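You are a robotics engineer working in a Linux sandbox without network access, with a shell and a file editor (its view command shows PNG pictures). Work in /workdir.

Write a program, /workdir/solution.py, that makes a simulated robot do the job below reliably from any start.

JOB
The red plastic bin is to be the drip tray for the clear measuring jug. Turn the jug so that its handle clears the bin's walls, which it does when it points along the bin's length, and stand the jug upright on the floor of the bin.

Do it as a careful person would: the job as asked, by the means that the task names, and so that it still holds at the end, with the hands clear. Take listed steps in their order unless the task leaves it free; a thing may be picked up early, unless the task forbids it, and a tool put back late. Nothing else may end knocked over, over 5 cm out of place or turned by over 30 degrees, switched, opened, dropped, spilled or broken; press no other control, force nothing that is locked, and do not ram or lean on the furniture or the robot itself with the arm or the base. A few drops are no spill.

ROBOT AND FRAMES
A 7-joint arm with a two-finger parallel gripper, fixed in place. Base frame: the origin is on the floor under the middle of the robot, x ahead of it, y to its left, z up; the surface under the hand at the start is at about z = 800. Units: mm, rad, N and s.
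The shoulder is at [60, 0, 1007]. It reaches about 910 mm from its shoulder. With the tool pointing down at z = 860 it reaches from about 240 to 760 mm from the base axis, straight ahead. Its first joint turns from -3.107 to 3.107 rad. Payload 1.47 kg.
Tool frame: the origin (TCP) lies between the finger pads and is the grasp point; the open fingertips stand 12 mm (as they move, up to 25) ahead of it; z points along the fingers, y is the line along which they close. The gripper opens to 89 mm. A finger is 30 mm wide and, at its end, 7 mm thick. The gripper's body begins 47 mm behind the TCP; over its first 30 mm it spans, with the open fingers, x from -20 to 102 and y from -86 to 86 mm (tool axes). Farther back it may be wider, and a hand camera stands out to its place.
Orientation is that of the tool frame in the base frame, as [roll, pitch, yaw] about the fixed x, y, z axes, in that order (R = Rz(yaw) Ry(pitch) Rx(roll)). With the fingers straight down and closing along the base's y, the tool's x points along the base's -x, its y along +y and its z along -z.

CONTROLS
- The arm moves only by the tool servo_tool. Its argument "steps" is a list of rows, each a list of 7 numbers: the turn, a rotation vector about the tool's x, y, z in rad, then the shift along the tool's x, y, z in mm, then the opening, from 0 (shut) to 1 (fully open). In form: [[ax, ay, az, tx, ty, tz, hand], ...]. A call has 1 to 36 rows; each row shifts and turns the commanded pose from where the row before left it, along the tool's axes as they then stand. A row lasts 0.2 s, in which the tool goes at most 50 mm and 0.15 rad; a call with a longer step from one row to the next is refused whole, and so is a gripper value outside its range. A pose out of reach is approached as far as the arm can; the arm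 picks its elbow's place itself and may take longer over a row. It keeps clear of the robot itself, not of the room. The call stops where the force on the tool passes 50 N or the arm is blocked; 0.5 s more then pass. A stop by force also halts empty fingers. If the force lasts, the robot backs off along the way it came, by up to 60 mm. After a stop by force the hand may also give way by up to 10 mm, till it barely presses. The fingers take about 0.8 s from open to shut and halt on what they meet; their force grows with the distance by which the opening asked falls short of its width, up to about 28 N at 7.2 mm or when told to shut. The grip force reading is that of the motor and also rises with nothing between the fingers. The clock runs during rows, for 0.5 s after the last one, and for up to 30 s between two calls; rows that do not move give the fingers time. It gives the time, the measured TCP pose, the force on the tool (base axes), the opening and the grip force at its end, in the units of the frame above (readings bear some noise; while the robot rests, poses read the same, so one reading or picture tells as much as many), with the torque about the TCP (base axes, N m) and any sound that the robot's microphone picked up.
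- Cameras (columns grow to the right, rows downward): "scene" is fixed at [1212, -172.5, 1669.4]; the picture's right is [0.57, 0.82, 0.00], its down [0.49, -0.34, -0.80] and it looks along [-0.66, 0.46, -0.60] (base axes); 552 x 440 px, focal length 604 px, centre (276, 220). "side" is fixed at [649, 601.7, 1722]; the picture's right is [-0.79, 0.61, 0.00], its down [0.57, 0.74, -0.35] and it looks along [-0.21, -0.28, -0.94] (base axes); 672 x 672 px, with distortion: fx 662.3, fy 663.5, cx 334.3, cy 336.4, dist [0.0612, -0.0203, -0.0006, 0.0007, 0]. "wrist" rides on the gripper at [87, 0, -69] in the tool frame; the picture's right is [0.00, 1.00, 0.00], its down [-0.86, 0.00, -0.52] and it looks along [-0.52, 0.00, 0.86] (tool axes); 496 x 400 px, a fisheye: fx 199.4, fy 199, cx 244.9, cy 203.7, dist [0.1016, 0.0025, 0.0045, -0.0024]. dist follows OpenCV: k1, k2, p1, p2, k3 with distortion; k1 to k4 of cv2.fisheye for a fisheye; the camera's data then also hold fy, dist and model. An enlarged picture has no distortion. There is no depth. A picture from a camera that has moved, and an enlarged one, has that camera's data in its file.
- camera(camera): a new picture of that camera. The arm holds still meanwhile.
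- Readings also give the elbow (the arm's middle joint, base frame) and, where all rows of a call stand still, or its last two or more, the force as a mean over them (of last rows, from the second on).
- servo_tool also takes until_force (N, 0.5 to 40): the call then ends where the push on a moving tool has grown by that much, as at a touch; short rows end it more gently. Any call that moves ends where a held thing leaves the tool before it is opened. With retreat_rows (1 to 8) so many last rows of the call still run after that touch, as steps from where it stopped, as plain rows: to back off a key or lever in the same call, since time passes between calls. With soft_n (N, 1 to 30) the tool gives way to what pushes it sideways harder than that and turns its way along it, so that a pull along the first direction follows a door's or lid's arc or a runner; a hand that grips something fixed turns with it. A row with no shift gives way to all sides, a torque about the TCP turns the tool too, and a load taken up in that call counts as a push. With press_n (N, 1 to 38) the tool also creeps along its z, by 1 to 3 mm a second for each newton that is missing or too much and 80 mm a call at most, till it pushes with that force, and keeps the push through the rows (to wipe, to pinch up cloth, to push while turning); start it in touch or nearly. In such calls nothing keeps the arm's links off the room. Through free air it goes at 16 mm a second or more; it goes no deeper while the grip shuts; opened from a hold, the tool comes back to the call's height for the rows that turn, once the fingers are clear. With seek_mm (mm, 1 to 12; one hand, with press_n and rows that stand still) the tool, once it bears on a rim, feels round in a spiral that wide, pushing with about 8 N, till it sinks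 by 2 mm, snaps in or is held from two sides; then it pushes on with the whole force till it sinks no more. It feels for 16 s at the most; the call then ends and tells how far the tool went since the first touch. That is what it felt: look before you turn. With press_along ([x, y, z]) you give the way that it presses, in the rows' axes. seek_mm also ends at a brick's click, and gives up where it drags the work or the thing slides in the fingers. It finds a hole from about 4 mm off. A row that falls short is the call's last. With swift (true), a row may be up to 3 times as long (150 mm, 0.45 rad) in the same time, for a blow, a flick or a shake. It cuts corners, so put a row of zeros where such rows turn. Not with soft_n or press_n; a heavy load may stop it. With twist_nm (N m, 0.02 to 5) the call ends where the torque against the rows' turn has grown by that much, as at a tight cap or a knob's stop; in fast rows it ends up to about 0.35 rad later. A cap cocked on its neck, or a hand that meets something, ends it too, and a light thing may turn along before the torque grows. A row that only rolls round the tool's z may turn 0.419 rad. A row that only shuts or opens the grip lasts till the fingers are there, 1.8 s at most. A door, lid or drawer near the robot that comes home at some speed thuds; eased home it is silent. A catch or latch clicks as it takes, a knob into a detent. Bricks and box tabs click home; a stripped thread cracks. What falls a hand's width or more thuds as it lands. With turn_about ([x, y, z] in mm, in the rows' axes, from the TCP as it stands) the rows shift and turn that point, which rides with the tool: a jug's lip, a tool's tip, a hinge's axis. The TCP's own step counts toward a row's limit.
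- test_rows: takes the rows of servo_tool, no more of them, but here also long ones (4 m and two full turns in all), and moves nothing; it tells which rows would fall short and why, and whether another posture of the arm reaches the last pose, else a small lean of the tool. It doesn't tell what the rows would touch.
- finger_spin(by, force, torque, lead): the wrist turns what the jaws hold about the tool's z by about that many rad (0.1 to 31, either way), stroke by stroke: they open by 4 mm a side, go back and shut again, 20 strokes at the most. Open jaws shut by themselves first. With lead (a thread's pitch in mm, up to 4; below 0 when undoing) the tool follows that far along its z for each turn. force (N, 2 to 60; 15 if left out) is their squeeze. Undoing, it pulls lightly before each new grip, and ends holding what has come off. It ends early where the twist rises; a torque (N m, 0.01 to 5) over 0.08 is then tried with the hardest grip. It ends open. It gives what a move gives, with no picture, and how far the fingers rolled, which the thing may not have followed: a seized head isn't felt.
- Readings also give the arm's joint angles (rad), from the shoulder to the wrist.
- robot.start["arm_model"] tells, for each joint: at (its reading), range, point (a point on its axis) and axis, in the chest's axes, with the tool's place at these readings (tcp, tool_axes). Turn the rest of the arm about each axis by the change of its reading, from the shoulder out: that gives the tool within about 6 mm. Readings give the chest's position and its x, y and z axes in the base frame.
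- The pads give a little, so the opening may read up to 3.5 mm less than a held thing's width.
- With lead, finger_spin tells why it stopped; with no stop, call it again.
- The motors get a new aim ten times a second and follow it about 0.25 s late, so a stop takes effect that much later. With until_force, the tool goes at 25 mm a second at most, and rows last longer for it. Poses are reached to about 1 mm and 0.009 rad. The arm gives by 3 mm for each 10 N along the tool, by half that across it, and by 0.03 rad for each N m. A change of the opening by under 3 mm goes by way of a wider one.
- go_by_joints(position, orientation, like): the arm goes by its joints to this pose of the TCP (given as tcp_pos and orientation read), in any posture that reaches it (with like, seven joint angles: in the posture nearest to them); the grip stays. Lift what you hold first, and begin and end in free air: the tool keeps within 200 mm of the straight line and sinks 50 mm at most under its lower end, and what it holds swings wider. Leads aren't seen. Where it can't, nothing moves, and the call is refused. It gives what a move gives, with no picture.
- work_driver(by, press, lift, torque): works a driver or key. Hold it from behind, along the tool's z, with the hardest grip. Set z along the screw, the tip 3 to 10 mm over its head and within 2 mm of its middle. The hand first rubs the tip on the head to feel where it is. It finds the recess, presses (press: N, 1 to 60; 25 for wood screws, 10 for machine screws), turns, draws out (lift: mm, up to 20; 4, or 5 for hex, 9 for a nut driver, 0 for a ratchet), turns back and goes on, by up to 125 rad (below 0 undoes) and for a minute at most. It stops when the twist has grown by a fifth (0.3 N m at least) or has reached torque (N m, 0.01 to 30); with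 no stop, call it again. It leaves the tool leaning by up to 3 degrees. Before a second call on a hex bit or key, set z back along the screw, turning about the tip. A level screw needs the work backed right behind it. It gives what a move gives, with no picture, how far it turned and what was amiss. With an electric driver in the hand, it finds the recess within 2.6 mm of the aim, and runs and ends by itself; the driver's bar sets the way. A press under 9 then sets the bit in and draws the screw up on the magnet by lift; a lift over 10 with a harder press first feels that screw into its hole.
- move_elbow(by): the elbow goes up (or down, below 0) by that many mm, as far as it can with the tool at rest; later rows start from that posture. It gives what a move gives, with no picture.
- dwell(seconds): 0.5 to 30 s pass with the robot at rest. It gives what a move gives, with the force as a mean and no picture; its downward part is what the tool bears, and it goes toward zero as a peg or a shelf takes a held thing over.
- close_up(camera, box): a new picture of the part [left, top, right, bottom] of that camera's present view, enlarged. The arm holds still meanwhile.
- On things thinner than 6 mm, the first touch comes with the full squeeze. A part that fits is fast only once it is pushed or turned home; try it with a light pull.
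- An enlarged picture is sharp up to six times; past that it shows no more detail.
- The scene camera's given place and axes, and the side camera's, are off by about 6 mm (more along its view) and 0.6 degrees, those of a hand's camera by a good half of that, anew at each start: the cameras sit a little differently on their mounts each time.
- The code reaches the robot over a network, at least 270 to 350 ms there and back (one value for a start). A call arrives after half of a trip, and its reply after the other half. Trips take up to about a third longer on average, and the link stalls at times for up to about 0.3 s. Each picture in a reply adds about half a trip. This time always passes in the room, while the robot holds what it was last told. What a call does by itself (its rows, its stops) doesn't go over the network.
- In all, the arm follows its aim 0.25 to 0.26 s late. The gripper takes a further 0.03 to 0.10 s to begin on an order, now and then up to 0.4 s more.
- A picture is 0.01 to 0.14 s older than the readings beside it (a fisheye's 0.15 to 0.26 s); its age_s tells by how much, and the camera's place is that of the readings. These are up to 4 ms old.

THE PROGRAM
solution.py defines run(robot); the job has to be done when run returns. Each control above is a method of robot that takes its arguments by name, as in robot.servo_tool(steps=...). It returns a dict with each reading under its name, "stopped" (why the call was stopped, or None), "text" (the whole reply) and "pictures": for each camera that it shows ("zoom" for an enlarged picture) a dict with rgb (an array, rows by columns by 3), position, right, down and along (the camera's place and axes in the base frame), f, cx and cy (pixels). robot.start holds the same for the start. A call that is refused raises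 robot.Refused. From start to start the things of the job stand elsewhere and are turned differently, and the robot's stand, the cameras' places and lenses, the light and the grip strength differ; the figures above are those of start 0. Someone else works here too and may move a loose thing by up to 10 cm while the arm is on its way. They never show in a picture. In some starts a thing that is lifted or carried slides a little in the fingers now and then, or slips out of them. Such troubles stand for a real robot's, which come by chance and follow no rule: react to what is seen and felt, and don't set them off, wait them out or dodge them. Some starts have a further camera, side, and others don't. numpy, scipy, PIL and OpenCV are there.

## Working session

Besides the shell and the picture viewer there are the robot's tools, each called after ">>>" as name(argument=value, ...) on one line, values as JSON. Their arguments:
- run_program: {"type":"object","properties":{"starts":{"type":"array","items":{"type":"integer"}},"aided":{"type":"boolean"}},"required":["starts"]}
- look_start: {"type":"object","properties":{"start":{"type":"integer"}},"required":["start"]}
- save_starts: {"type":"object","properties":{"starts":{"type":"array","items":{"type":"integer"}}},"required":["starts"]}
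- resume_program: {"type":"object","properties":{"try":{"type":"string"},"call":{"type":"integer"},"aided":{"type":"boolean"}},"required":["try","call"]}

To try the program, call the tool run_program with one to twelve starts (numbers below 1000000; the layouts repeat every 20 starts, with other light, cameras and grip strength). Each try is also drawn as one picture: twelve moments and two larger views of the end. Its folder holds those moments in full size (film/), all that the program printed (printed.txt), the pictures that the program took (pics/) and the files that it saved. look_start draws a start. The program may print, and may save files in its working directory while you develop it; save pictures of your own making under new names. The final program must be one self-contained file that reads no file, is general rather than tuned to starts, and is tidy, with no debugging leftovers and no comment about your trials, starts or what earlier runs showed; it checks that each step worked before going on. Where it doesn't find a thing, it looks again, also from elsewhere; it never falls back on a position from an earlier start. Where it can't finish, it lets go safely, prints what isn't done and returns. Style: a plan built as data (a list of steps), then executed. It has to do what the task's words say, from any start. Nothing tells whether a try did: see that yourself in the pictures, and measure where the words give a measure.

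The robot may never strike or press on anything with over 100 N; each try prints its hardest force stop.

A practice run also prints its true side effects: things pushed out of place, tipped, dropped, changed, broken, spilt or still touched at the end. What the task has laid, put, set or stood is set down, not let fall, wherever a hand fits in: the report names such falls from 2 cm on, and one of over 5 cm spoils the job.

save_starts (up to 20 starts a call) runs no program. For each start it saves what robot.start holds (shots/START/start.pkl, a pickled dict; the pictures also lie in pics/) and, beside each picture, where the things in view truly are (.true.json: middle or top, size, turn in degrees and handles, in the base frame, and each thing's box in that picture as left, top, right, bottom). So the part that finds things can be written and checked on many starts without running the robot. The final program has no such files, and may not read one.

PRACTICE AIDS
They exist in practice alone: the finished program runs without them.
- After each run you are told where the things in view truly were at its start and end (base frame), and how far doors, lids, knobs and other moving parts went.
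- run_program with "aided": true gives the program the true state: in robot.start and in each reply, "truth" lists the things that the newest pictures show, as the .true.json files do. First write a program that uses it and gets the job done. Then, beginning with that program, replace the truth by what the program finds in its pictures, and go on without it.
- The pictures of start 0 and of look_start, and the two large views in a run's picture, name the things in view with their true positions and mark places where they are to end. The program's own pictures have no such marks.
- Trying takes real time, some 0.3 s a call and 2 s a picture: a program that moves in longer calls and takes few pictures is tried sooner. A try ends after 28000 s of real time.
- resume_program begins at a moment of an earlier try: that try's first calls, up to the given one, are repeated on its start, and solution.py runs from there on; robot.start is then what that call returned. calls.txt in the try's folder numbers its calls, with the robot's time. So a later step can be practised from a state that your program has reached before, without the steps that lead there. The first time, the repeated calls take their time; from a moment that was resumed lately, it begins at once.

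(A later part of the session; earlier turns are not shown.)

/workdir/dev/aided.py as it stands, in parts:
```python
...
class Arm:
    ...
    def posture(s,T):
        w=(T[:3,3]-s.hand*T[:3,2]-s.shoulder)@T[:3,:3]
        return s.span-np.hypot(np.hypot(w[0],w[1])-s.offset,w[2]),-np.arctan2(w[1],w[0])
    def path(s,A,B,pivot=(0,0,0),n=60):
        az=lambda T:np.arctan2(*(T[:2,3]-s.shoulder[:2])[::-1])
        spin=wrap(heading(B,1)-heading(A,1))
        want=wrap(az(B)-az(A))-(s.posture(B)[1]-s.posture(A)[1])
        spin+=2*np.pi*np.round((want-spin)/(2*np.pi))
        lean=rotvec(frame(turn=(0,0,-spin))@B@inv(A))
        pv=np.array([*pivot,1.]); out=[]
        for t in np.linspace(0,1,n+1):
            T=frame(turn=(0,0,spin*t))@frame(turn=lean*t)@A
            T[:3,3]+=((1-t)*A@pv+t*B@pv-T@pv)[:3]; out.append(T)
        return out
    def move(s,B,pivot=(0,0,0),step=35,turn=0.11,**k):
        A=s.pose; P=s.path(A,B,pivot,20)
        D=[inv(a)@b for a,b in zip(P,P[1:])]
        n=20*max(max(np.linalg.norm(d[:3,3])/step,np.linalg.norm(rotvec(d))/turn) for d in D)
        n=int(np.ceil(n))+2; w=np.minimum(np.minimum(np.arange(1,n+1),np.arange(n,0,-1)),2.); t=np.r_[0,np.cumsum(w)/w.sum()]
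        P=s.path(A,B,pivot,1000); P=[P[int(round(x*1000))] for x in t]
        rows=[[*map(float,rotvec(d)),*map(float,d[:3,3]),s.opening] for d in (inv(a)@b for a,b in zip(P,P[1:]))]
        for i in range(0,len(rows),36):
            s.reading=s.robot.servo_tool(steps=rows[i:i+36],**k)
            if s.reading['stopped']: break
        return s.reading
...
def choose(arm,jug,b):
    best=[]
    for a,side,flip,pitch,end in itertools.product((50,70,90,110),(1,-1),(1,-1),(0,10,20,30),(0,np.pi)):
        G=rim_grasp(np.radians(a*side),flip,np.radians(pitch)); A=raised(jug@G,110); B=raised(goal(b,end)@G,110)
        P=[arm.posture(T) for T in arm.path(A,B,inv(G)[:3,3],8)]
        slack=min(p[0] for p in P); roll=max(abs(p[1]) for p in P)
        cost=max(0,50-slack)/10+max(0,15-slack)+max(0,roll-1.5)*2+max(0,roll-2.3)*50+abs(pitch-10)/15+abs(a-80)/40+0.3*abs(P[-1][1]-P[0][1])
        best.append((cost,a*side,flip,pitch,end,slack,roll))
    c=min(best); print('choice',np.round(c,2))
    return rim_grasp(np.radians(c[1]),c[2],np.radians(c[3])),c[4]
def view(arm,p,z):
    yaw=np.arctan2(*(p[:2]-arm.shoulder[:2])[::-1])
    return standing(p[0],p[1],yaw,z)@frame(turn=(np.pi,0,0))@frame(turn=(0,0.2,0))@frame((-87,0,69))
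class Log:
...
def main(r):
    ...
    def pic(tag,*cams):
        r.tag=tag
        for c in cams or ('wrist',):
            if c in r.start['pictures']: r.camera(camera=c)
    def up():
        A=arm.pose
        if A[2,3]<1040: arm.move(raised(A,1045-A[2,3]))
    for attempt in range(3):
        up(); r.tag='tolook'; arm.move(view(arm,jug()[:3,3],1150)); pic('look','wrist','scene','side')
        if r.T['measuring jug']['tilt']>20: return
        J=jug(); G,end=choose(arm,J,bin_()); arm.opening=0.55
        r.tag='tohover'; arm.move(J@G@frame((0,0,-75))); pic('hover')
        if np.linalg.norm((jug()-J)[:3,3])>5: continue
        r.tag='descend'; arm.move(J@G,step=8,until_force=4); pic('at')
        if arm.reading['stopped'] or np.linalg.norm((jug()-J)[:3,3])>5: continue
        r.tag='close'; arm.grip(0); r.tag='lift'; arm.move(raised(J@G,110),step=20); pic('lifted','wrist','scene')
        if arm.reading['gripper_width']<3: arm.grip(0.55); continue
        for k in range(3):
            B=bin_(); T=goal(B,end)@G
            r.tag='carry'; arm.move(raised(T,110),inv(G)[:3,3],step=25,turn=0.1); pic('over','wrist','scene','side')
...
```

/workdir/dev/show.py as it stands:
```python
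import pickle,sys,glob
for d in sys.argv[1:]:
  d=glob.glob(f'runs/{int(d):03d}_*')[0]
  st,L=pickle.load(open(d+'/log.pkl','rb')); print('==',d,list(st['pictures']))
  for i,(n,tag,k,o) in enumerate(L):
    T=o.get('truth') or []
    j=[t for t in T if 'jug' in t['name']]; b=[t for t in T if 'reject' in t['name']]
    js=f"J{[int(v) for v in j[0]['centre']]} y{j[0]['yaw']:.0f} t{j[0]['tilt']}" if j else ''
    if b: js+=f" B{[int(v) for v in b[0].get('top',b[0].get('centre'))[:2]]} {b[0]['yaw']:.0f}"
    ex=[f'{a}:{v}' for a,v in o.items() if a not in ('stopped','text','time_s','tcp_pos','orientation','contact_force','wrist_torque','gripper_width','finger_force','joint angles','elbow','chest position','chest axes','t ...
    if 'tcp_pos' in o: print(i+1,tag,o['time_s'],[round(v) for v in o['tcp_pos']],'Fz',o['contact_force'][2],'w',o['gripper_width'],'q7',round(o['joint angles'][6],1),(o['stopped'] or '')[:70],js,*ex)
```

```bash
cd /workdir; sed -i "s|d=glob.glob.*|d='runs/'+d.replace(':','_start') if ':' in d else d|" dev/show.py; python3 dev/show.py 003:0 003:2; python3 dev/show.py 003:3 | head -9
```

```text
== runs/003_start0 ['scene', 'wrist', 'side']
1 tolook 6.3 [548, 210, 1066] Fz -0.5 w 88.9 q7 -0.0  J[600, 232, 872] y-157 t0 B[464, 593] 80
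5 tohover 10.1 [613, 171, 988] Fz -0.4 w 48.9 q7 -0.3  J[589, 294, 872] y-158 t0 B[464, 593] 80
7 hover 12.3 [613, 171, 1045] Fz 0.1 w 48.9 q7 -0.2  J[585, 316, 872] y-159 t0 B[464, 593] 80
8 tolook 14.4 [537, 285, 1066] Fz -1.2 w 48.9 q7 -0.0  J[585, 316, 872] y-159 t0 B[464, 593] 80
12 tohover 18.2 [597, 255, 988] Fz 0.0 w 48.9 q7 -0.0  J[585, 316, 872] y-159 t0 B[464, 593] 80
14 descend 22.7 [619, 270, 918] Fz -0.3 w 48.9 q7 -0.1  J[585, 316, 872] y-159 t0 B[464, 593] 80
16 close 25.1 [619, 270, 918] Fz 0.5 w 6.6 q7 -0.1  J[588, 317, 873] y-162 t0 B[464, 593] 80 mean force:[-0.12, -0.1, 0.0]
17 lift 27.6 [618, 269, 1028] Fz 0.2 w 0.0 q7 -0.0  J[547, 323, 880] y-157 t27 B[464, 593] 80
20 lifted 30.5 [617, 269, 1028] Fz 0.3 w 48.8 q7 -0.0  J[490, 392, 848] y-123 t86 B[464, 593] 80 mean force:[-0.04, -0.06, -0.17]
21 lifted 32.0 [618, 269, 1044] Fz 0.3 w 48.8 q7 -0.0  J[490, 392, 848] y-123 t86 B[464, 593] 80
22 tolook 34.5 [444, 356, 1065] Fz -0.6 w 48.8 q7 0.0  J[490, 392, 848] y-123 t86 B[464, 593] 80
== runs/003_start2 ['scene', 'wrist', 'side']
1 tolook 7.1 [427, 13, 1065] Fz -0.1 w 88.5 q7 0.2  J[486, 11, 872] y-157 t0 B[508, 347] -7
5 tohover 11.1 [511, -43, 993] Fz 0.2 w 48.8 q7 -0.5  J[486, 11, 872] y-157 t0 B[508, 347] -7
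7 descend 15.7 [523, -36, 916] Fz 1.4 w 48.8 q7 -0.6  J[486, 11, 872] y-157 t0 B[508, 347] -7
9 close 17.9 [522, -36, 917] Fz -1.2 w 6.2 q7 -0.6  J[489, 11, 873] y-160 t1 B[508, 347] -7 mean force:[-0.24, 0.25, 0.06]
10 lift 20.4 [521, -34, 1028] Fz -0.4 w 6.2 q7 -0.5  J[488, 12, 984] y-160 t0 B[508, 347] -7
13 carry 26.1 [563, 358, 1032] Fz -1.8 w 6.2 q7 -1.0  J[506, 354, 987] y-101 t2 B[508, 347] -7
17 lower 31.1 [566, 356, 966] Fz -1.4 w 6.2 q7 -1.0  J[509, 351, 921] y-101 t2 B[508, 347] -7
19 touch 36.9 [567, 358, 922] Fz -0.5 w 6.2 q7 -1.1 stopped in row 22: the force on the tool changed by as much as was ask J[509, 353, 877] y-101 t2 B[508, 347] -7 stopped in row 22:the force on the tool changed by as much as was asked; the commanded pose now lies on the row's line, as far along as the tool got
20 touch 38.2 [567, 358, 922] Fz -0.3 w 6.2 q7 -1.1  J[509, 353, 877] y-101 t2 B[508, 347] -7 mean force:[-0.16, -0.17, -0.62]
22 open 40.3 [566, 358, 922] Fz 0.7 w 36.3 q7 -1.1  J[510, 354, 876] y-102 t0 B[508, 347] -7 mean force:[-0.23, 0.01, -0.02]
23 open 42.8 [569, 345, 996] Fz -0.1 w 36.3 q7 -1.0  J[510, 354, 876] y-102 t0 B[508, 347] -7
24 open 44.5 [569, 346, 1044] Fz 0.1 w 36.3 q7 -1.0  J[510, 354, 876] y-102 t0 B[508, 347] -7
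25 open 47.4 [451, 302, 1046] Fz 0.5 w 88.8 q7 0.0  J[510, 354, 876] y-102 t0 B[508, 347] -7
== runs/003_start3 ['scene', 'wrist', 'side']
1 tolook 3.5 [422, -9, 1107] Fz 0.4 w 88.8 q7 -3.1  J[418, -16, 872] y-141 t0 B[402, 316] 90 out of reach, approached as far as the arm can:row 13 (row 13: the arm would meet the robot's body; short by 4.0 mm and 0.105 rad)
5 tohover 6.3 [422, -9, 1107] Fz -0.1 w 48.8 q7 -3.1  J[418, -16, 872] y-141 t0 B[402, 316] 90 out of reach, approached as far as the arm can:row 1 (row 1: the arm would meet the robot's body; short by 2.0 mm and 0.052 rad)
7 descend 7.9 [422, -9, 1107] Fz -0.5 w 48.8 q7 -3.1  J[418, -16, 872] y-141 t0 B[402, 316] 90 out of reach, approached as far as the arm can:row 1 (row 1: the arm would meet the robot's body; short by 4.0 mm and 0.052 rad)
9 close 10.3 [422, -9, 1107] Fz 0.0 w 0.1 q7 -3.1  J[418, -16, 872] y-141 t0 B[402, 316] 90 mean force:[-0.01, 0.0, -0.05]
10 lift 11.4 [422, -9, 1107] Fz -0.3 w 0.1 q7 -3.1  J[418, -16, 872] y-141 t0 B[402, 316] 90 out of reach, approached as far as the arm can:row 1 (row 1: the arm would meet the robot's body; short by 2.0 mm and 0.052 rad)
13 lifted 14.0 [422, -9, 1107] Fz 0.4 w 49.3 q7 -3.1  J[418, -16, 872] y-141 t0 B[402, 316] 90 mean force:[0.26, 0.0, -0.14]
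14 tolook 15.2 [422, -9, 1107] Fz -0.1 w 49.3 q7 -3.1  J[418, -16, 872] y-141 t0 B[402, 316] 90 out of reach, approached as far as the arm can:row 1 (row 1: the arm would meet the robot's body; short by 2.0 mm and 0.052 rad)
18 tohover 18.0 [422, -9, 1107] Fz -0.6 w 49.3 q7 -3.1  J[418, -16, 872] y-141 t0 B[402, 316] 90 out of reach, approached as far as the arm can:row 1 (row 1: the arm would meet the robot's body; short by 3.0 mm and 0.052 rad)
```

View /workdir/runs/003_start0/film.png

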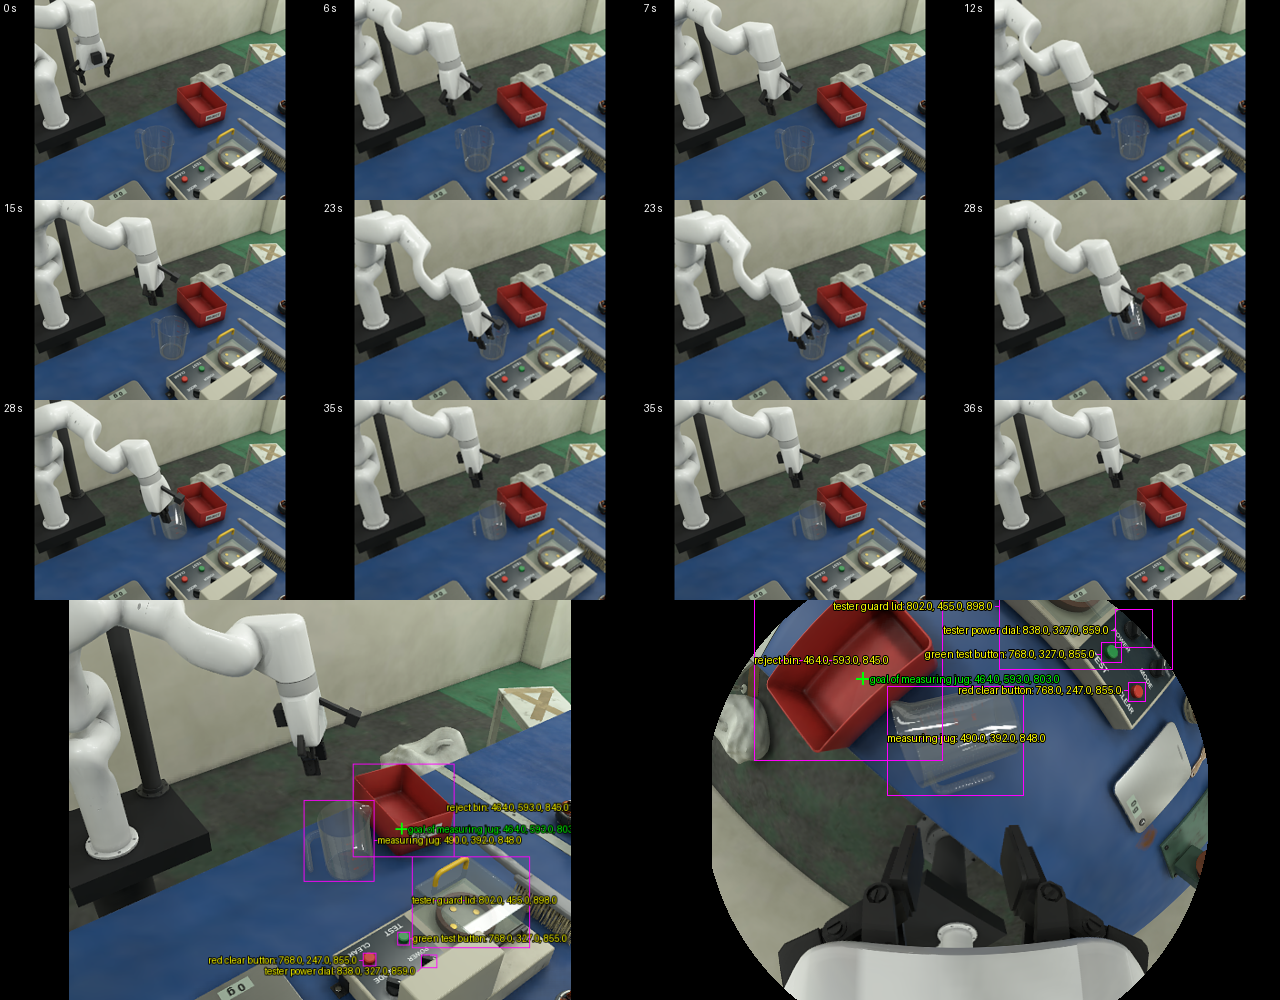

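```bash
cd /workdir; python3 -c "
import pickle
st,L=pickle.load(open('runs/003_start0/log.pkl','rb'))
print(L[16][3]['text']); print([t for t in L[-1][3]['truth'] if 'jug' in t['name']])
"; python3 dev/show.py 003:1 003:4 003:5 | grep -E "==|lift|carry|touch|close" | cut -c1-120
```

```text
time_s: 27.6
tcp_pos: [617.5, 269.3, 1028.3]
orientation: [-3.068, -0.349, 0.34]
contact_force: [0.0, 0.3, 0.2]
wrist_torque: [0.0, 0.0, -0.01]
gripper_width: 0.0
finger_force: 22.7
joint angles: [0.761, 0.23, -0.36, 1.712, 0.164, 0.864, -0.014]
elbow: [153.7, 65.7, 1280.6]
joints allow a turn about the tool's z of: [3.491, -3.142]
chest position: [-0.0, -0.1, 1007.0]
chest axes: [[1.0, 0.0, 0.0], [0.0, 1.0, 0.0], [0.0, 0.0, 1.0]]
[{'name': 'measuring jug', 'centre': [490.0, 392.0, 848.0], 'size': [173.0, 120.0, 145.0], 'yaw': -123.0, 'tilt': 86, 'foot_top_z': [751.0, 946.0], 'handles': [[445.0, 335.0, 813.0]]}]
== runs/003_start1 ['scene', 'wrist', 'side']
9 close 19.1 [505, -124, 919] Fz -0.4 w 5.9 q7 1.6  J[451, -139, 873] y-88 t1 B[427, 554] -155 mean force:[-0.15, -0.11,
10 lift 21.7 [507, -123, 1028] Fz -1.0 w 6.7 q7 1.4  J[451, -137, 978] y-89 t2 B[427, 554] -155
13 carry 31.1 [381, 493, 1031] Fz -1.4 w 6.7 q7 -0.6  J[429, 523, 981] y109 t2 B[427, 554] -155
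14 carry 32.4 [382, 513, 1032] Fz -1.7 w 6.7 q7 -0.7  J[426, 550, 982] y117 t2 B[427, 554] -155
20 touch 43.3 [384, 515, 927] Fz 0.0 w 6.7 q7 -0.7 stopped in row 20: the force on the tool changed by as much as was as
21 touch 44.7 [384, 515, 927] Fz -0.2 w 6.7 q7 -0.7  J[428, 551, 877] y117 t2 B[427, 554] -155 mean force:[0.18, -0.17, 
== runs/003_start4 ['scene', 'wrist', 'side']
10 close 20.8 [494, 143, 917] Fz 0.3 w 6.0 q7 1.6  J[456, 101, 873] y-57 t0 B[508, 545] -153 mean force:[-0.23, -0.13, -
11 lift 23.3 [494, 143, 1029] Fz -2.7 w 6.0 q7 1.5  J[455, 101, 985] y-56 t1 B[508, 545] -153
14 carry 31.9 [468, 504, 1032] Fz -0.6 w 6.0 q7 -1.0  J[509, 543, 988] y119 t0 B[508, 545] -153
20 touch 42.9 [465, 505, 921] Fz 0.3 w 6.0 q7 -1.0 stopped in row 22: the force on the tool changed by as much as was as
21 touch 44.2 [465, 504, 921] Fz 0.7 w 6.0 q7 -1.0  J[506, 543, 877] y120 t1 B[508, 545] -153 mean force:[0.18, 0.1, 0.0
== runs/003_start5 ['scene', 'wrist', 'side']
9 close 18.9 [423, -139, 917] Fz 0.0 w 6.0 q7 0.7  J[455, -98, 873] y147 t1 B[580, 312] 154 mean force:[0.08, 0.1, 0.14]
10 lift 21.4 [423, -140, 1029] Fz -2.2 w 6.0 q7 0.7  J[455, -99, 985] y147 t1 B[580, 312] 154
13 carry 28.1 [626, 288, 1031] Fz -1.5 w 6.0 q7 -0.3  J[582, 316, 987] y-117 t1 B[580, 312] 154
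19 touch 39.0 [627, 289, 921] Fz 0.4 w 6.0 q7 -0.4 stopped in row 22: the force on the tool changed by as much as was as
20 touch 40.4 [626, 289, 921] Fz -0.3 w 6.0 q7 -0.4  J[582, 316, 877] y-116 t1 B[580, 312] 154 mean force:[0.28, 0.16, -
```

```bash
cd /workdir; python3 - <<'EOF'
s=open('dev/aided.py').read()
s=s.replace("def path(s,A,B,pivot=(0,0,0),n=60):","def path(s,A,B,pivot=(0,0,0),n=60,roll=None):")
s=s.replace("(s.posture(B)[1]-s.posture(A)[1])","(s.posture(B)[1]-(s.posture(A)[1] if roll is None else roll))")
s=s.replace("A=s.pose; P=s.path(A,B,pivot,20)","A=s.pose; q=s.reading['joint angles'][6]; P=s.path(A,B,pivot,20,q)").replace("s.path(A,B,pivot,1000)","s.path(A,B,pivot,1000,q)")
s=s.replace("print('choice',np.round(c,2))","pass")
s=s.replace("        if r.T['measuring jug']['tilt']>20: return\n","""        if r.T['measuring jug']['tilt']>20:
            c=np.array(r.T['measuring jug']['centre']); arm.move(view(arm,c,1100)); pic('lying'); return
""")
open('dev/aided.py','w').write(s)
EOF
cp dev/aided.py solution.py
```

```text
(no output)
```

>>> run_program(starts=[3,6,7,8,9,10,11,12,13,14,15,16], aided=true)

```text
start 3: the program ran to its end; ended at 59 s after 35 calls; force stops 0; side effects: none; picture: runs/004_start3/film.png
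truly, at the start (base frame, mm): measuring jug middle [418.0, -16.0, 872.0], turned -141.0 degrees; reject bin top [402.0, 316.0, 803.0], turned 90.0 degrees; bench scale tare button middle [614.0, -20.0, 819.0], slid to -0.0 (shut 0.0, open 2.0); coil former middle [700.0, -235.0, 930.0], turned to 0.0 degrees (shut 0.0, open 360.0); bench scale middle [700.0, 35.0, 809.0], turned -90.0 degrees; counter reset button middle [700.0, -320.0, 980.0], slid to -0.0 (shut 0.0, open 4.0)
truly, at the end (base frame, mm): measuring jug middle [408.0, 317.0, 876.0], turned -178.0 degrees; reject bin top [402.0, 316.0, 803.0], turned 90.0 degrees; reject bin middle [402.0, 316.0, 845.0], turned 90.0 degrees; red clear button middle [718.0, 247.0, 855.0], slid to -0.0 (shut 0.0, open 4.0); green test button middle [718.0, 327.0, 855.0], slid to -0.0 (shut 0.0, open 4.0)
truly, parts that move: bench scale tare button slides from 0 (shut) to 2 (open) mm: -0 at the start, -0 to -0 on the way, -0 at the end; coil former turns from 0 (shut) to 360 (open) degrees: 0 at the start, 0 to 0 on the way, 0 at the end; counter reset button slides from 0 (shut) to 4 (open) mm: -0 at the start, -0 to -0 on the way, -0 at the end; red clear button slides from 0 (shut) to 4 (open) mm: -0 at the start, -0 to -0 on the way, -0 at the end; green test button slides from 0 (shut) to 4 (open) mm: -0 at the start, -0 to -0 on the way, -0 at the end; tester guard lid turns from 0 (shut) to 92 (open) degrees: -0 at the start, -0 to -0 on the way, -0 at the end; tester mode dial turns from -35 (shut) to 35 (open) degrees: -35 at the start, -35 to -35 on the way, -35 at the end

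start 6: the program ran to its end; ended at 51 s after 28 calls; force stops 0; side effects: none; picture: runs/004_start6/film.png
truly, at the start (base frame, mm): measuring jug middle [537.0, -147.0, 872.0], turned 49.0 degrees; reject bin top [624.0, 261.0, 803.0], turned -132.0 degrees; reject bin middle [624.0, 261.0, 845.0], turned -132.0 degrees
truly, at the end (base frame, mm): measuring jug middle [621.0, 261.0, 876.0], turned 145.0 degrees; reject bin top [624.0, 261.0, 803.0], turned -132.0 degrees; reject bin middle [624.0, 261.0, 845.0], turned -132.0 degrees; green test button middle [818.0, 227.0, 855.0], slid to -0.0 (shut 0.0, open 4.0); red clear button middle [818.0, 147.0, 855.0], slid to -0.0 (shut 0.0, open 4.0); tester guard lid middle [852.0, 355.0, 898.0], turned to -0.0 degrees (shut 0.0, open 92.0); tester power dial middle [888.0, 227.0, 859.0], turned to -35.0 degrees (shut -35.0, open 35.0); tester mode dial middle [888.0, 147.0, 859.0], turned to -35.0 degrees (shut -35.0, open 35.0); bench scale tare button middle [714.0, -120.0, 819.0], slid to -0.0 (shut 0.0, open 2.0); bench scale middle [800.0, -65.0, 809.0], turned -90.0 degrees
truly, parts that move: bench scale tare button slides from 0 (shut) to 2 (open) mm: -0 at the start, -0 to -0 on the way, -0 at the end; coil former turns from 0 (shut) to 360 (open) degrees: 0 at the start, 0 to 0 on the way, 0 at the end; red clear button slides from 0 (shut) to 4 (open) mm: -0 at the start, -0 to -0 on the way, -0 at the end; green test button slides from 0 (shut) to 4 (open) mm: -0 at the start, -0 to -0 on the way, -0 at the end; tester guard lid turns from 0 (shut) to 92 (open) degrees: -0 at the start, -0 to -0 on the way, -0 at the end; tester power dial turns from -35 (shut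) to 35 (open) degrees: -35 at the start, -35 to -35 on the way, -35 at the end; tester mode dial turns from -35 (shut) to 35 (open) degrees: -35 at the start, -35 to -35 on the way, -35 at the end

start 7: the program ran to its end; ended at 71 s after 42 calls; force stops 0; side effects: none; picture: runs/004_start7/film.png
truly, at the start (base frame, mm): measuring jug middle [404.0, 88.0, 872.0], turned -105.0 degrees; reject bin top [426.0, 344.0, 803.0], turned -16.0 degrees; reject bin middle [426.0, 344.0, 845.0], turned -16.0 degrees; bench scale tare button middle [614.0, -70.0, 819.0], slid to -0.0 (shut 0.0, open 2.0); red clear button middle [718.0, 197.0, 855.0], slid to -0.0 (shut 0.0, open 4.0); bench scale middle [700.0, -15.0, 809.0], turned -90.0 degrees; green test button middle [718.0, 277.0, 855.0], slid to -0.0 (shut 0.0, open 4.0); tester mode dial middle [788.0, 197.0, 859.0], turned to -35.0 degrees (shut -35.0, open 35.0); tester power dial middle [788.0, 277.0, 859.0], turned to -35.0 degrees (shut -35.0, open 35.0)
truly, at the end (base frame, mm): measuring jug middle [427.0, 348.0, 876.0], turned -108.0 degrees; reject bin top [426.0, 344.0, 803.0], turned -16.0 degrees; reject bin middle [426.0, 344.0, 845.0], turned -16.0 degrees; green test button middle [718.0, 277.0, 855.0], slid to -0.0 (shut 0.0, open 4.0); red clear button middle [718.0, 197.0, 855.0], slid to -0.0 (shut 0.0, open 4.0); tester guard lid middle [752.0, 405.0, 898.0], turned to -0.0 degrees (shut 0.0, open 92.0)
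truly, parts that move: bench scale tare button slides from 0 (shut) to 2 (open) mm: -0 at the start, -0 to -0 on the way, -0 at the end; red clear button slides from 0 (shut) to 4 (open) mm: -0 at the start, -0 to -0 on the way, -0 at the end; green test button slides from 0 (shut) to 4 (open) mm: -0 at the start, -0 to -0 on the way, -0 at the end; tester mode dial turns from -35 (shut) to 35 (open) degrees: -35 at the start, -35 to -35 on the way, -35 at the end; tester power dial turns from -35 (shut) to 35 (open) degrees: -35 at the start, -35 to -35 on the way, -35 at the end; coil former turns from 0 (shut) to 360 (open) degrees: 0 at the start, 0 to 0 on the way, 0 at the end; tester guard lid turns from 0 (shut) to 92 (open) degrees: -0 at the start, -0 to -0 on the way, -0 at the end

start 8: the program ran to its end; ended at 49 s after 28 calls; force stops 0; side effects: none; picture: runs/004_start8/film.png
truly, at the start (base frame, mm): measuring jug middle [481.0, 128.0, 872.0], turned 161.0 degrees; reject bin top [610.0, 362.0, 803.0], turned 167.0 degrees; reject bin middle [610.0, 362.0, 845.0], turned 167.0 degrees
truly, at the end (base frame, mm): measuring jug middle [612.0, 367.0, 876.0], turned -101.0 degrees; reject bin top [610.0, 362.0, 803.0], turned 167.0 degrees; reject bin middle [610.0, 362.0, 845.0], turned 167.0 degrees; green test button middle [768.0, 277.0, 855.0], slid to -0.0 (shut 0.0, open 4.0); tester guard lid middle [802.0, 405.0, 898.0], turned to -0.0 degrees (shut 0.0, open 92.0); red clear button middle [768.0, 197.0, 855.0], slid to -0.0 (shut 0.0, open 4.0); tester power dial middle [838.0, 277.0, 859.0], turned to -35.0 degrees (shut -35.0, open 35.0); tester mode dial middle [838.0, 197.0, 859.0], turned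 to -35.0 degrees (shut -35.0, open 35.0); bench brush middle [800.0, 585.0, 839.0], turned 0.0 degrees
truly, parts that move: bench scale tare button slides from 0 (shut) to 2 (open) mm: -0 at the start, -0 to -0 on the way, -0 at the end; red clear button slides from 0 (shut) to 4 (open) mm: -0 at the start, -0 to -0 on the way, -0 at the end; green test button slides from 0 (shut) to 4 (open) mm: -0 at the start, -0 to -0 on the way, -0 at the end; tester mode dial turns from -35 (shut) to 35 (open) degrees: -35 at the start, -35 to -35 on the way, -35 at the end; tester power dial turns from -35 (shut) to 35 (open) degrees: -35 at the start, -35 to -35 on the way, -35 at the end; tester guard lid turns from 0 (shut) to 92 (open) degrees: -0 at the start, -0 to -0 on the way, -0 at the end

start 9: the program ran to its end; ended at 52 s after 28 calls; force stops 0; side effects: none; picture: runs/004_start9/film.png
truly, at the start (base frame, mm): measuring jug middle [526.0, -146.0, 872.0], turned -71.0 degrees; reject bin top [616.0, 411.0, 803.0], turned 167.0 degrees; bench scale tare button middle [664.0, -70.0, 819.0], slid to -0.0 (shut 0.0, open 2.0); coil former middle [750.0, -285.0, 930.0], turned to 0.0 degrees (shut 0.0, open 360.0)
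truly, at the end (base frame, mm): measuring jug middle [614.0, 407.0, 876.0], turned 78.0 degrees; reject bin top [616.0, 411.0, 803.0], turned 167.0 degrees; reject bin middle [616.0, 411.0, 845.0], turned 167.0 degrees; tester guard lid middle [802.0, 405.0, 898.0], turned to -0.0 degrees (shut 0.0, open 92.0); green test button middle [768.0, 277.0, 855.0], slid to -0.0 (shut 0.0, open 4.0); red clear button middle [768.0, 197.0, 855.0], slid to -0.0 (shut 0.0, open 4.0); tester power dial middle [838.0, 277.0, 859.0], turned to -35.0 degrees (shut -35.0, open 35.0); tester mode dial middle [838.0, 197.0, 859.0], turned to -35.0 degrees (shut -35.0, open 35.0); bench brush middle [800.0, 585.0, 839.0], turned 0.0 degrees
truly, parts that move: bench scale tare button slides from 0 (shut) to 2 (open) mm: -0 at the start, -0 to -0 on the way, -0 at the end; coil former turns from 0 (shut) to 360 (open) degrees: 0 at the start, 0 to 0 on the way, 0 at the end; red clear button slides from 0 (shut) to 4 (open) mm: -0 at the start, -0 to -0 on the way, -0 at the end; feed spool turns from 0 (shut) to 360 (open) degrees: 0 at the start, 0 to 0 on the way, 0 at the end; tester mode dial turns from -35 (shut) to 35 (open) degrees: -35 at the start, -35 to -35 on the way, -35 at the end; tester guard lid turns from 0 (shut) to 92 (open) degrees: -0 at the start, -0 to -0 on the way, -0 at the end; green test button slides from 0 (shut) to 4 (open) mm: -0 at the start, -0 to -0 on the way, -0 at the end; tester power dial turns from -35 (shut) to 35 (open) degrees: -35 at the start, -35 to -35 on the way, -35 at the end

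start 10: the program ran to its end; ended at 51 s after 29 calls; force stops 0; side effects: none; picture: runs/004_start10/film.png
truly, at the start (base frame, mm): measuring jug middle [508.0, 94.0, 872.0], turned 171.0 degrees; reject bin top [433.0, 311.0, 803.0], turned -17.0 degrees; bench scale tare button middle [664.0, -120.0, 819.0], slid to -0.0 (shut 0.0, open 2.0); bench scale middle [750.0, -65.0, 809.0], turned -90.0 degrees; red clear button middle [768.0, 147.0, 855.0], slid to -0.0 (shut 0.0, open 4.0); coil former middle [750.0, -335.0, 930.0], turned to 0.0 degrees (shut 0.0, open 360.0); tester mode dial middle [838.0, 147.0, 859.0], turned to -35.0 degrees (shut -35.0, open 35.0); green test button middle [768.0, 227.0, 855.0], slid to -0.0 (shut 0.0, open 4.0); counter reset button middle [750.0, -420.0, 980.0], slid to -0.0 (shut 0.0, open 4.0); reject bin middle [433.0, 311.0, 845.0], turned -17.0 degrees
truly, at the end (base frame, mm): measuring jug middle [433.0, 316.0, 876.0], turned -110.0 degrees; reject bin top [433.0, 311.0, 803.0], turned -17.0 degrees; reject bin middle [433.0, 311.0, 845.0], turned -17.0 degrees; green test button middle [768.0, 227.0, 855.0], slid to -0.0 (shut 0.0, open 4.0); red clear button middle [768.0, 147.0, 855.0], slid to -0.0 (shut 0.0, open 4.0)
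truly, parts that move: bench scale tare button slides from 0 (shut) to 2 (open) mm: -0 at the start, -0 to -0 on the way, -0 at the end; red clear button slides from 0 (shut) to 4 (open) mm: -0 at the start, -0 to -0 on the way, -0 at the end; coil former turns from 0 (shut) to 360 (open) degrees: 0 at the start, 0 to 0 on the way, 0 at the end; tester mode dial turns from -35 (shut) to 35 (open) degrees: -35 at the start, -35 to -35 on the way, -35 at the end; green test button slides from 0 (shut) to 4 (open) mm: -0 at the start, -0 to -0 on the way, -0 at the end; counter reset button slides from 0 (shut) to 4 (open) mm: -0 at the start, -0 to -0 on the way, -0 at the end; tester power dial turns from -35 (shut) to 35 (open) degrees: -35 at the start, -35 to -35 on the way, -35 at the end; tester guard lid turns from 0 (shut) to 92 (open) degrees: -0 at the start, -0 to -0 on the way, -0 at the end

start 11: the program ran to its end; ended at 49 s after 28 calls; force stops 0; side effects: none; picture: runs/004_start11/film.png
truly, at the start (base frame, mm): measuring jug middle [426.0, 148.0, 872.0], turned -179.0 degrees; reject bin top [446.0, 542.0, 803.0], turned -116.0 degrees; bench scale tare button middle [614.0, -20.0, 819.0], slid to -0.0 (shut 0.0, open 2.0); bench scale middle [700.0, 35.0, 809.0], turned -90.0 degrees
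truly, at the end (base frame, mm): measuring jug middle [451.0, 540.0, 876.0], turned 153.0 degrees; reject bin top [446.0, 542.0, 803.0], turned -116.0 degrees; reject bin middle [446.0, 542.0, 845.0], turned -116.0 degrees; tester guard lid middle [752.0, 455.0, 898.0], turned to -0.0 degrees (shut 0.0, open 92.0); green test button middle [718.0, 327.0, 855.0], slid to -0.0 (shut 0.0, open 4.0); red clear button middle [718.0, 247.0, 855.0], slid to -0.0 (shut 0.0, open 4.0); bench brush middle [750.0, 635.0, 839.0], turned 0.0 degrees
truly, parts that move: bench scale tare button slides from 0 (shut) to 2 (open) mm: -0 at the start, -0 to -0 on the way, -0 at the end; red clear button slides from 0 (shut) to 4 (open) mm: -0 at the start, -0 to -0 on the way, -0 at the end; green test button slides from 0 (shut) to 4 (open) mm: -0 at the start, -0 to -0 on the way, -0 at the end; tester mode dial turns from -35 (shut) to 35 (open) degrees: -35 at the start, -35 to -35 on the way, -35 at the end; coil former turns from 0 (shut) to 360 (open) degrees: 0 at the start, 0 to 0 on the way, 0 at the end; tester power dial turns from -35 (shut) to 35 (open) degrees: -35 at the start, -35 to -35 on the way, -35 at the end; tester guard lid turns from 0 (shut) to 92 (open) degrees: -0 at the start, -0 to -0 on the way, -0 at the end

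start 12: the program ran to its end; ended at 51 s after 28 calls; force stops 0; side effects: none; picture: runs/004_start12/film.png
truly, at the start (base frame, mm): measuring jug middle [532.0, -66.0, 872.0], turned 120.0 degrees; reject bin top [491.0, 262.0, 803.0], turned 136.0 degrees; reject bin middle [491.0, 262.0, 845.0], turned 136.0 degrees
truly, at the end (base frame, mm): measuring jug middle [496.0, 266.0, 876.0], turned -132.0 degrees; reject bin top [491.0, 262.0, 803.0], turned 136.0 degrees; reject bin middle [491.0, 262.0, 845.0], turned 136.0 degrees; red clear button middle [768.0, 197.0, 855.0], slid to -0.0 (shut 0.0, open 4.0); green test button middle [768.0, 277.0, 855.0], slid to -0.0 (shut 0.0, open 4.0); tester guard lid middle [802.0, 405.0, 898.0], turned to -0.0 degrees (shut 0.0, open 92.0); bench scale tare button middle [664.0, -70.0, 819.0], slid to -0.0 (shut 0.0, open 2.0); tester mode dial middle [838.0, 197.0, 859.0], turned to -35.0 degrees (shut -35.0, open 35.0)
truly, parts that move: bench scale tare button slides from 0 (shut) to 2 (open) mm: -0 at the start, -0 to -0 on the way, -0 at the end; coil former turns from 0 (shut) to 360 (open) degrees: 0 at the start, 0 to 0 on the way, 0 at the end; counter reset button slides from 0 (shut) to 4 (open) mm: -0 at the start, -0 to -0 on the way, -0 at the end; red clear button slides from 0 (shut) to 4 (open) mm: -0 at the start, -0 to -0 on the way, -0 at the end; tester mode dial turns from -35 (shut) to 35 (open) degrees: -35 at the start, -35 to -35 on the way, -35 at the end; green test button slides from 0 (shut) to 4 (open) mm: -0 at the start, -0 to -0 on the way, -0 at the end; tester power dial turns from -35 (shut) to 35 (open) degrees: -35 at the start, -35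 to -35 on the way, -35 at the end; tester guard lid turns from 0 (shut) to 92 (open) degrees: -0 at the start, -0 to -0 on the way, -0 at the end

start 13: the program ran to its end; ended at 47 s after 28 calls; force stops 0; side effects: jug tipped; picture: runs/004_start13/film.png
truly, at the start (base frame, mm): measuring jug middle [502.0, -55.0, 872.0], turned 97.0 degrees; reject bin top [467.0, 542.0, 803.0], turned -47.0 degrees; reject bin middle [467.0, 542.0, 845.0], turned -47.0 degrees
truly, at the end (base frame, mm): measuring jug middle [643.0, -131.0, 851.0], turned 45.0 degrees; reject bin top [467.0, 542.0, 803.0], turned -47.0 degrees; bench scale tare button middle [664.0, -70.0, 819.0], slid to -0.0 (shut 0.0, open 2.0); coil former middle [750.0, -285.0, 930.0], turned to 0.0 degrees (shut 0.0, open 360.0); bench scale middle [750.0, -15.0, 809.0], turned -90.0 degrees; red clear button middle [768.0, 197.0, 855.0], slid to -0.0 (shut 0.0, open 4.0); paint brush middle [940.0, -105.0, 806.0], turned 8.0 degrees; lid middle [950.0, 30.0, 859.0], turned -90.0 degrees; tester mode dial middle [838.0, 197.0, 859.0], turned to -35.0 degrees (shut -35.0, open 35.0); varnish tin middle [950.0, 30.0, 831.0], turned -90.0 degrees
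truly, parts that move: bench scale tare button slides from 0 (shut) to 2 (open) mm: -0 at the start, -0 to -0 on the way, -0 at the end; coil former turns from 0 (shut) to 360 (open) degrees: 0 at the start, 0 to 0 on the way, 0 at the end; red clear button slides from 0 (shut) to 4 (open) mm: -0 at the start, -0 to -0 on the way, -0 at the end; tester mode dial turns from -35 (shut) to 35 (open) degrees: -35 at the start, -35 to -35 on the way, -35 at the end; green test button slides from 0 (shut) to 4 (open) mm: -0 at the start, -0 to -0 on the way, -0 at the end; tester power dial turns from -35 (shut) to 35 (open) degrees: -35 at the start, -35 to -35 on the way, -35 at the end; tester guard lid turns from 0 (shut) to 92 (open) degrees: -0 at the start, -0 to -0 on the way, -0 at the end; counter reset button slides from 0 (shut) to 4 (open) mm: -0 at the start, -0 to -0 on the way, -0 at the end

start 14: the program ran to its end; ended at 49 s after 28 calls; force stops 0; side effects: none; picture: runs/004_start14/film.png
truly, at the start (base frame, mm): measuring jug middle [404.0, -52.0, 872.0], turned 103.0 degrees; reject bin top [488.0, 215.0, 803.0], turned -3.0 degrees; reject bin middle [488.0, 215.0, 845.0], turned -3.0 degrees
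truly, at the end (base frame, mm): measuring jug middle [490.0, 204.0, 876.0], turned 90.0 degrees; reject bin top [488.0, 215.0, 803.0], turned -3.0 degrees; reject bin middle [488.0, 215.0, 845.0], turned -3.0 degrees; red clear button middle [768.0, 197.0, 855.0], slid to -0.0 (shut 0.0, open 4.0); green test button middle [768.0, 277.0, 855.0], slid to -0.0 (shut 0.0, open 4.0); bench scale tare button middle [664.0, -70.0, 819.0], slid to -0.0 (shut 0.0, open 2.0); bench scale middle [750.0, -15.0, 809.0], turned -90.0 degrees
truly, parts that move: bench scale tare button slides from 0 (shut) to 2 (open) mm: -0 at the start, -0 to -0 on the way, -0 at the end; coil former turns from 0 (shut) to 360 (open) degrees: 0 at the start, 0 to 0 on the way, 0 at the end; red clear button slides from 0 (shut) to 4 (open) mm: -0 at the start, -0 to -0 on the way, -0 at the end; green test button slides from 0 (shut) to 4 (open) mm: -0 at the start, -0 to -0 on the way, -0 at the end; tester mode dial turns from -35 (shut) to 35 (open) degrees: -35 at the start, -35 to -35 on the way, -35 at the end; tester power dial turns from -35 (shut) to 35 (open) degrees: -35 at the start, -35 to -35 on the way, -35 at the end; tester guard lid turns from 0 (shut) to 92 (open) degrees: -0 at the start, -0 to -0 on the way, -0 at the end

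start 15: the program ran to its end; ended at 51 s after 28 calls; force stops 0; side effects: none; picture: runs/004_start15/film.png
truly, at the start (base frame, mm): measuring jug middle [583.0, -74.0, 872.0], turned -96.0 degrees; reject bin top [528.0, 436.0, 803.0], turned 136.0 degrees; reject bin middle [528.0, 436.0, 845.0], turned 136.0 degrees
truly, at the end (base frame, mm): measuring jug middle [530.0, 439.0, 876.0], turned -135.0 degrees; reject bin top [528.0, 436.0, 803.0], turned 136.0 degrees; reject bin middle [528.0, 436.0, 845.0], turned 136.0 degrees; tester guard lid middle [852.0, 405.0, 898.0], turned to -0.0 degrees (shut 0.0, open 92.0); green test button middle [818.0, 277.0, 855.0], slid to -0.0 (shut 0.0, open 4.0); red clear button middle [818.0, 197.0, 855.0], slid to -0.0 (shut 0.0, open 4.0)
truly, parts that move: bench scale tare button slides from 0 (shut) to 2 (open) mm: -0 at the start, -0 to -0 on the way, -0 at the end; coil former turns from 0 (shut) to 360 (open) degrees: 0 at the start, 0 to 0 on the way, 0 at the end; counter reset button slides from 0 (shut) to 4 (open) mm: -0 at the start, -0 to -0 on the way, -0 at the end; red clear button slides from 0 (shut) to 4 (open) mm: -0 at the start, -0 to -0 on the way, -0 at the end; winder crank turns from 0 (shut) to 360 (open) degrees: 0 at the start, 0 to 0 on the way, 0 at the end; tester mode dial turns from -35 (shut) to 35 (open) degrees: -35 at the start, -35 to -35 on the way, -35 at the end; feed spool turns from 0 (shut) to 360 (open) degrees: 0 at the start, 0 to 0 on the way, 0 at the end; green test button slides from 0 (shut) to 4 (open) mm: -0 at the start, -0 to -0 on the way, -0 at the end

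start 16: the program ran to its end; ended at 52 s after 28 calls; force stops 0; side effects: none; picture: runs/004_start16/film.png
truly, at the start (base frame, mm): measuring jug middle [482.0, -21.0, 872.0], turned -72.0 degrees; reject bin top [476.0, 475.0, 803.0], turned 29.0 degrees; bench scale tare button middle [664.0, -120.0, 819.0], slid to -0.0 (shut 0.0, open 2.0); bench scale middle [750.0, -65.0, 809.0], turned -90.0 degrees; red clear button middle [768.0, 147.0, 855.0], slid to -0.0 (shut 0.0, open 4.0); coil former middle [750.0, -335.0, 930.0], turned to 0.0 degrees (shut 0.0, open 360.0); green test button middle [768.0, 227.0, 855.0], slid to -0.0 (shut 0.0, open 4.0)
truly, at the end (base frame, mm): measuring jug middle [475.0, 475.0, 876.0], turned -64.0 degrees; reject bin top [476.0, 475.0, 803.0], turned 29.0 degrees; reject bin middle [476.0, 475.0, 845.0], turned 29.0 degrees; tester guard lid middle [802.0, 355.0, 898.0], turned to -0.0 degrees (shut 0.0, open 92.0); green test button middle [768.0, 227.0, 855.0], slid to -0.0 (shut 0.0, open 4.0)
truly, parts that move: bench scale tare button slides from 0 (shut) to 2 (open) mm: -0 at the start, -0 to -0 on the way, -0 at the end; red clear button slides from 0 (shut) to 4 (open) mm: -0 at the start, -0 to -0 on the way, -0 at the end; coil former turns from 0 (shut) to 360 (open) degrees: 0 at the start, 0 to 0 on the way, 0 at the end; green test button slides from 0 (shut) to 4 (open) mm: -0 at the start, -0 to -0 on the way, -0 at the end; tester guard lid turns from 0 (shut) to 92 (open) degrees: -0 at the start, -0 to -0 on the way, -0 at the end
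```

```bash
cd /workdir; sed -i "s/(o\['stopped'\] or '')\[:70\],js,\*ex)/(o['stopped'] or '')[:18],js,*[e[:150] for e in ex if not e.startswith(('stopped in','mean'))])/" dev/show.py; python3 dev/show.py 004:3 004:7 004:13 | grep -vE "open|touch" | cut -c1-130; python3 dev/show.py 004:{6,8,9,10,11,12,14,15,16} | grep -E "lift|carry" | cut -d' ' -f2,9-10,13-17|paste - -
```

```text
== runs/004_start3 ['scene', 'wrist', 'side']
1 tolook 7.0 [357, -5, 1066] Fz 0.4 w 88.8 q7 0.4  J[418, -16, 872] y-141 t0 B[402, 316] 90
5 tohover 11.4 [381, 32, 991] Fz 0.2 w 48.9 q7 -0.2  J[407, -76, 872] y-141 t0 B[402, 316] 90
7 hover 13.6 [381, 32, 1045] Fz 0.1 w 48.9 q7 -0.2  J[407, -76, 872] y-141 t0 B[402, 316] 90
8 tolook 16.6 [348, -53, 1066] Fz -0.1 w 48.9 q7 0.4  J[407, -76, 872] y-141 t0 B[402, 316] 90
12 tohover 21.1 [370, -29, 991] Fz -0.4 w 48.9 q7 -0.3  J[407, -76, 872] y-141 t0 B[402, 316] 90
14 descend 25.6 [382, -23, 918] Fz 0.6 w 48.9 q7 -0.3  J[407, -76, 872] y-141 t0 B[402, 316] 90
16 close 27.7 [383, -23, 918] Fz -0.2 w 6.3 q7 -0.3  J[408, -74, 873] y-139 t0 B[402, 316] 90
17 lift 30.2 [383, -22, 1027] Fz -0.6 w 6.3 q7 -0.3  J[408, -73, 982] y-139 t1 B[402, 316] 90
20 carry 35.9 [419, 372, 1030] Fz -1.9 w 6.3 q7 0.9  J[407, 316, 985] y-178 t1 B[402, 316] 90
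24 lower 41.1 [421, 372, 965] Fz -1.4 w 6.3 q7 0.9  J[408, 316, 920] y-178 t1 B[402, 316] 90
== runs/004_start7 ['scene', 'wrist', 'side']
1 tolook 6.6 [338, 82, 1065] Fz -0.5 w 88.8 q7 -0.0  J[404, 88, 872] y-105 t0 B[426, 344] -16
5 tohover 11.6 [464, 73, 992] Fz -0.5 w 48.7 q7 -1.2  J[404, 88, 872] y-105 t0 B[426, 344] -16
7 descend 16.3 [461, 88, 918] Fz -0.6 w 48.7 q7 -1.2  J[404, 88, 872] y-105 t0 B[426, 344] -16
9 close 18.6 [461, 87, 918] Fz -0.4 w 6.0 q7 -1.2  J[404, 90, 873] y-107 t1 B[426, 344] -16
10 lift 21.2 [464, 89, 1028] Fz 0.1 w 0.0 q7 -1.2  J[401, 92, 872] y-108 t0 B[426, 344] -16
13 lifted 24.1 [464, 89, 1027] Fz -1.1 w 49.1 q7 -1.2  J[401, 92, 872] y-108 t0 B[426, 344] -16
14 lifted 25.7 [463, 88, 1046] Fz -0.4 w 49.1 q7 -1.1  J[401, 92, 872] y-108 t0 B[426, 344] -16
15 tolook 29.1 [336, 85, 1064] Fz -0.1 w 49.1 q7 0.0  J[401, 92, 872] y-108 t0 B[426, 344] -16
19 tohover 34.0 [460, 75, 992] Fz -0.5 w 49.1 q7 -1.1  J[401, 92, 872] y-108 t0 B[426, 344] -16
21 descend 38.7 [458, 89, 919] Fz -0.5 w 49.1 q7 -1.2  J[401, 92, 872] y-108 t0 B[426, 344] -16
23 close 41.1 [458, 89, 919] Fz 0.6 w 5.9 q7 -1.2  J[401, 94, 873] y-110 t0 B[426, 344] -16
24 lift 43.6 [459, 88, 1028] Fz -1.2 w 5.9 q7 -1.1  J[402, 93, 982] y-110 t1 B[426, 344] -16
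27 carry 48.4 [485, 347, 1030] Fz -1.2 w 5.9 q7 -0.7  J[428, 350, 984] y-108 t1 B[426, 344] -16
31 lower 53.7 [484, 345, 965] Fz -1.4 w 5.9 q7 -0.8  J[427, 348, 920] y-108 t1 B[426, 344] -16
== runs/004_start13 ['scene', 'wrist', 'side']
1 tolook 7.5 [433, -59, 1064] Fz 0.1 w 88.9 q7 0.1  J[502, -55, 872] y97 t0 B[467, 542] -47
5 tohover 12.4 [545, -18, 988] Fz 0.3 w 48.7 q7 1.4  J[502, -55, 872] y97 t0 B[467, 542] -47
7 descend 17.0 [554, -44, 918] Fz 0.5 w 48.7 q7 1.4  J[502, -55, 872] y97 t0 B[467, 542] -47
9 close 19.4 [554, -44, 918] Fz -0.6 w 7.4 q7 1.4  J[504, -57, 873] y100 t0 B[467, 542] -47
10 lift 21.9 [554, -45, 1027] Fz -1.8 w 7.4 q7 1.3  J[504, -57, 982] y100 t1 B[467, 542] -47
13 carry 25.2 [538, 81, 1028] Fz -0.8 w 0.3 q7 1.1 stopped in row 8:  J[643, -131, 851] y45 t86 B[467, 542] -47 heard:thud
17 carry 32.8 [434, 577, 1030] Fz 1.3 w 0.3 q7 0.1  J[643, -131, 851] y45 t86 B[467, 542] -47
21 over 36.2 [435, 577, 1029] Fz 0.0 w 48.2 q7 0.1  J[643, -131, 851] y45 t86 B[467, 542] -47
22 over 37.7 [434, 578, 1045] Fz -0.3 w 48.2 q7 0.1  J[643, -131, 851] y45 t86 B[467, 542] -47
23 tolook 43.2 [565, -124, 1064] Fz -0.1 w 48.2 q7 -0.0  J[643, -131, 851] y45 t86 B[467, 542] -47
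27 look 46.5 [574, -114, 1016] Fz 0.4 w 48.2 q7 0.0  J[643, -131, 851] y45 t86 B[467, 542] -47
lift w 6.0  J[538, -144, 983] y52	carry w 6.0  J[623, 262, 983] y142
lift w 5.8  J[482, 128, 983] y163	carry w 5.8  J[610, 369, 987] y-101
lift w 6.3  J[528, -148, 976] y-68	carry w 6.3  J[619, 409, 980] y79
lift w 5.9  J[510, 94, 985] y167	carry w 5.9  J[435, 316, 986] y-110
lift w 6.0  J[429, 147, 983] y180	carry w 6.0  J[448, 539, 987] y153
lift w 5.8  J[533, -68, 981] y122	carry w 5.8  J[493, 267, 986] y-132
lift w 6.2  J[405, -52, 982] y104	carry w 5.6  J[488, 207, 980] y89
lift w 6.0  J[583, -72, 983] y-97	carry w 6.0  J[531, 439, 984] y-135
lift w 6.2  J[483, -22, 985] y-75	carry w 6.2  J[474, 474, 987] y-65
```

```bash
cd /workdir; cat > dev/data.py <<'EOF'
import pickle,glob,numpy as np
from scipy.spatial.transform import Rotation
def frame(p=(0,0,0),turn=(0,0,0)):
    T=np.eye(4); T[:3,:3]=Rotation.from_rotvec(turn).as_matrix(); T[:3,3]=p; return T
def true_jug(t):
    a=np.radians(t['yaw']); c=np.array(t['centre'])
    if t['tilt']<4: return frame(c+[0,0,-72.3],(0,0,a))@frame((-14.5,0,0))
    from scipy.optimize import least_squares
    h=np.array(t['handles'][0])-c; best=[]
    for s in np.arange(0,6.28,0.8):
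        def f(v):
            R=Rotation.from_rotvec(v).as_matrix()
            return np.r_[R@[80,0,8]-h,(np.degrees(np.arccos(np.clip(R[2,2],-1,1)))-t['tilt'])*2,np.degrees((np.arctan2(R[1,0],R[0,0])-a+np.pi)%(2*np.pi)-np.pi)]
        v0=(Rotation.from_rotvec(np.radians(t['tilt'])*np.array([np.cos(s),np.sin(s),0]))*Rotation.from_rotvec([0,0,a])).as_rotvec()
        r=least_squares(f,v0); best.append((r.cost,tuple(r.x)))
    return frame(c,min(best)[1])@frame((-14.5,0,-72.5))
def true_bin(t): return frame([*t.get('top',t.get('centre'))[:2],800],(0,0,np.radians(t['yaw']+90)))
def samples(pattern='runs/00[34]_*'):
    for d in sorted(glob.glob(pattern)):
        st,L=pickle.load(open(d+'/log.pkl','rb')); T={}; rd=st
        for i,(n,tag,k,o) in enumerate([('start','start',{},st)]+L):
            for t in o.get('truth') or []: T[t['name']]=t
            if 'tcp_pos' in o: rd=o
            for c,p in o.get('pictures',{}).items():
                yield dict(run=d[5:],i=i,tag=tag,cam=c,pic=p,jug=T.get('measuring jug'),bin=T.get('reject bin'),reading=rd)
EOF
cat > /tmp/t.py <<'EOF'
import sys; sys.path.insert(0,'dev')
from data import *; import cv2
S=list(samples())
def get(r,tag,cam): return [s for s in S if s['run']==r and s['tag']==tag and s['cam']==cam][-1]['pic']['rgb']
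rows=[]
for a in [('004_start13','lying','wrist'),('004_start9','over','wrist'),('004_start6','end','wrist'),('004_start14','start','scene')]:
    im=cv2.resize(get(*a),(496,400)); f=cv2.GaussianBlur(im.astype(np.float32),(0,0),1)
    mn,mx=f.min(2),f.max(2)
    A=np.log((mn+15)/(mx+15)); B=np.log(mn+15)
    g=lambda X:cv2.cvtColor(np.clip(np.hypot(*np.gradient(X))*255/0.05,0,255).astype(np.uint8),cv2.COLOR_GRAY2BGR)
    rows.append(np.vstack([im[...,::-1],g(A),g(B)]))
cv2.imwrite('/tmp/a.png',np.hstack(rows))
EOF
python3 /tmp/t.py
```

```text
(no output)
```

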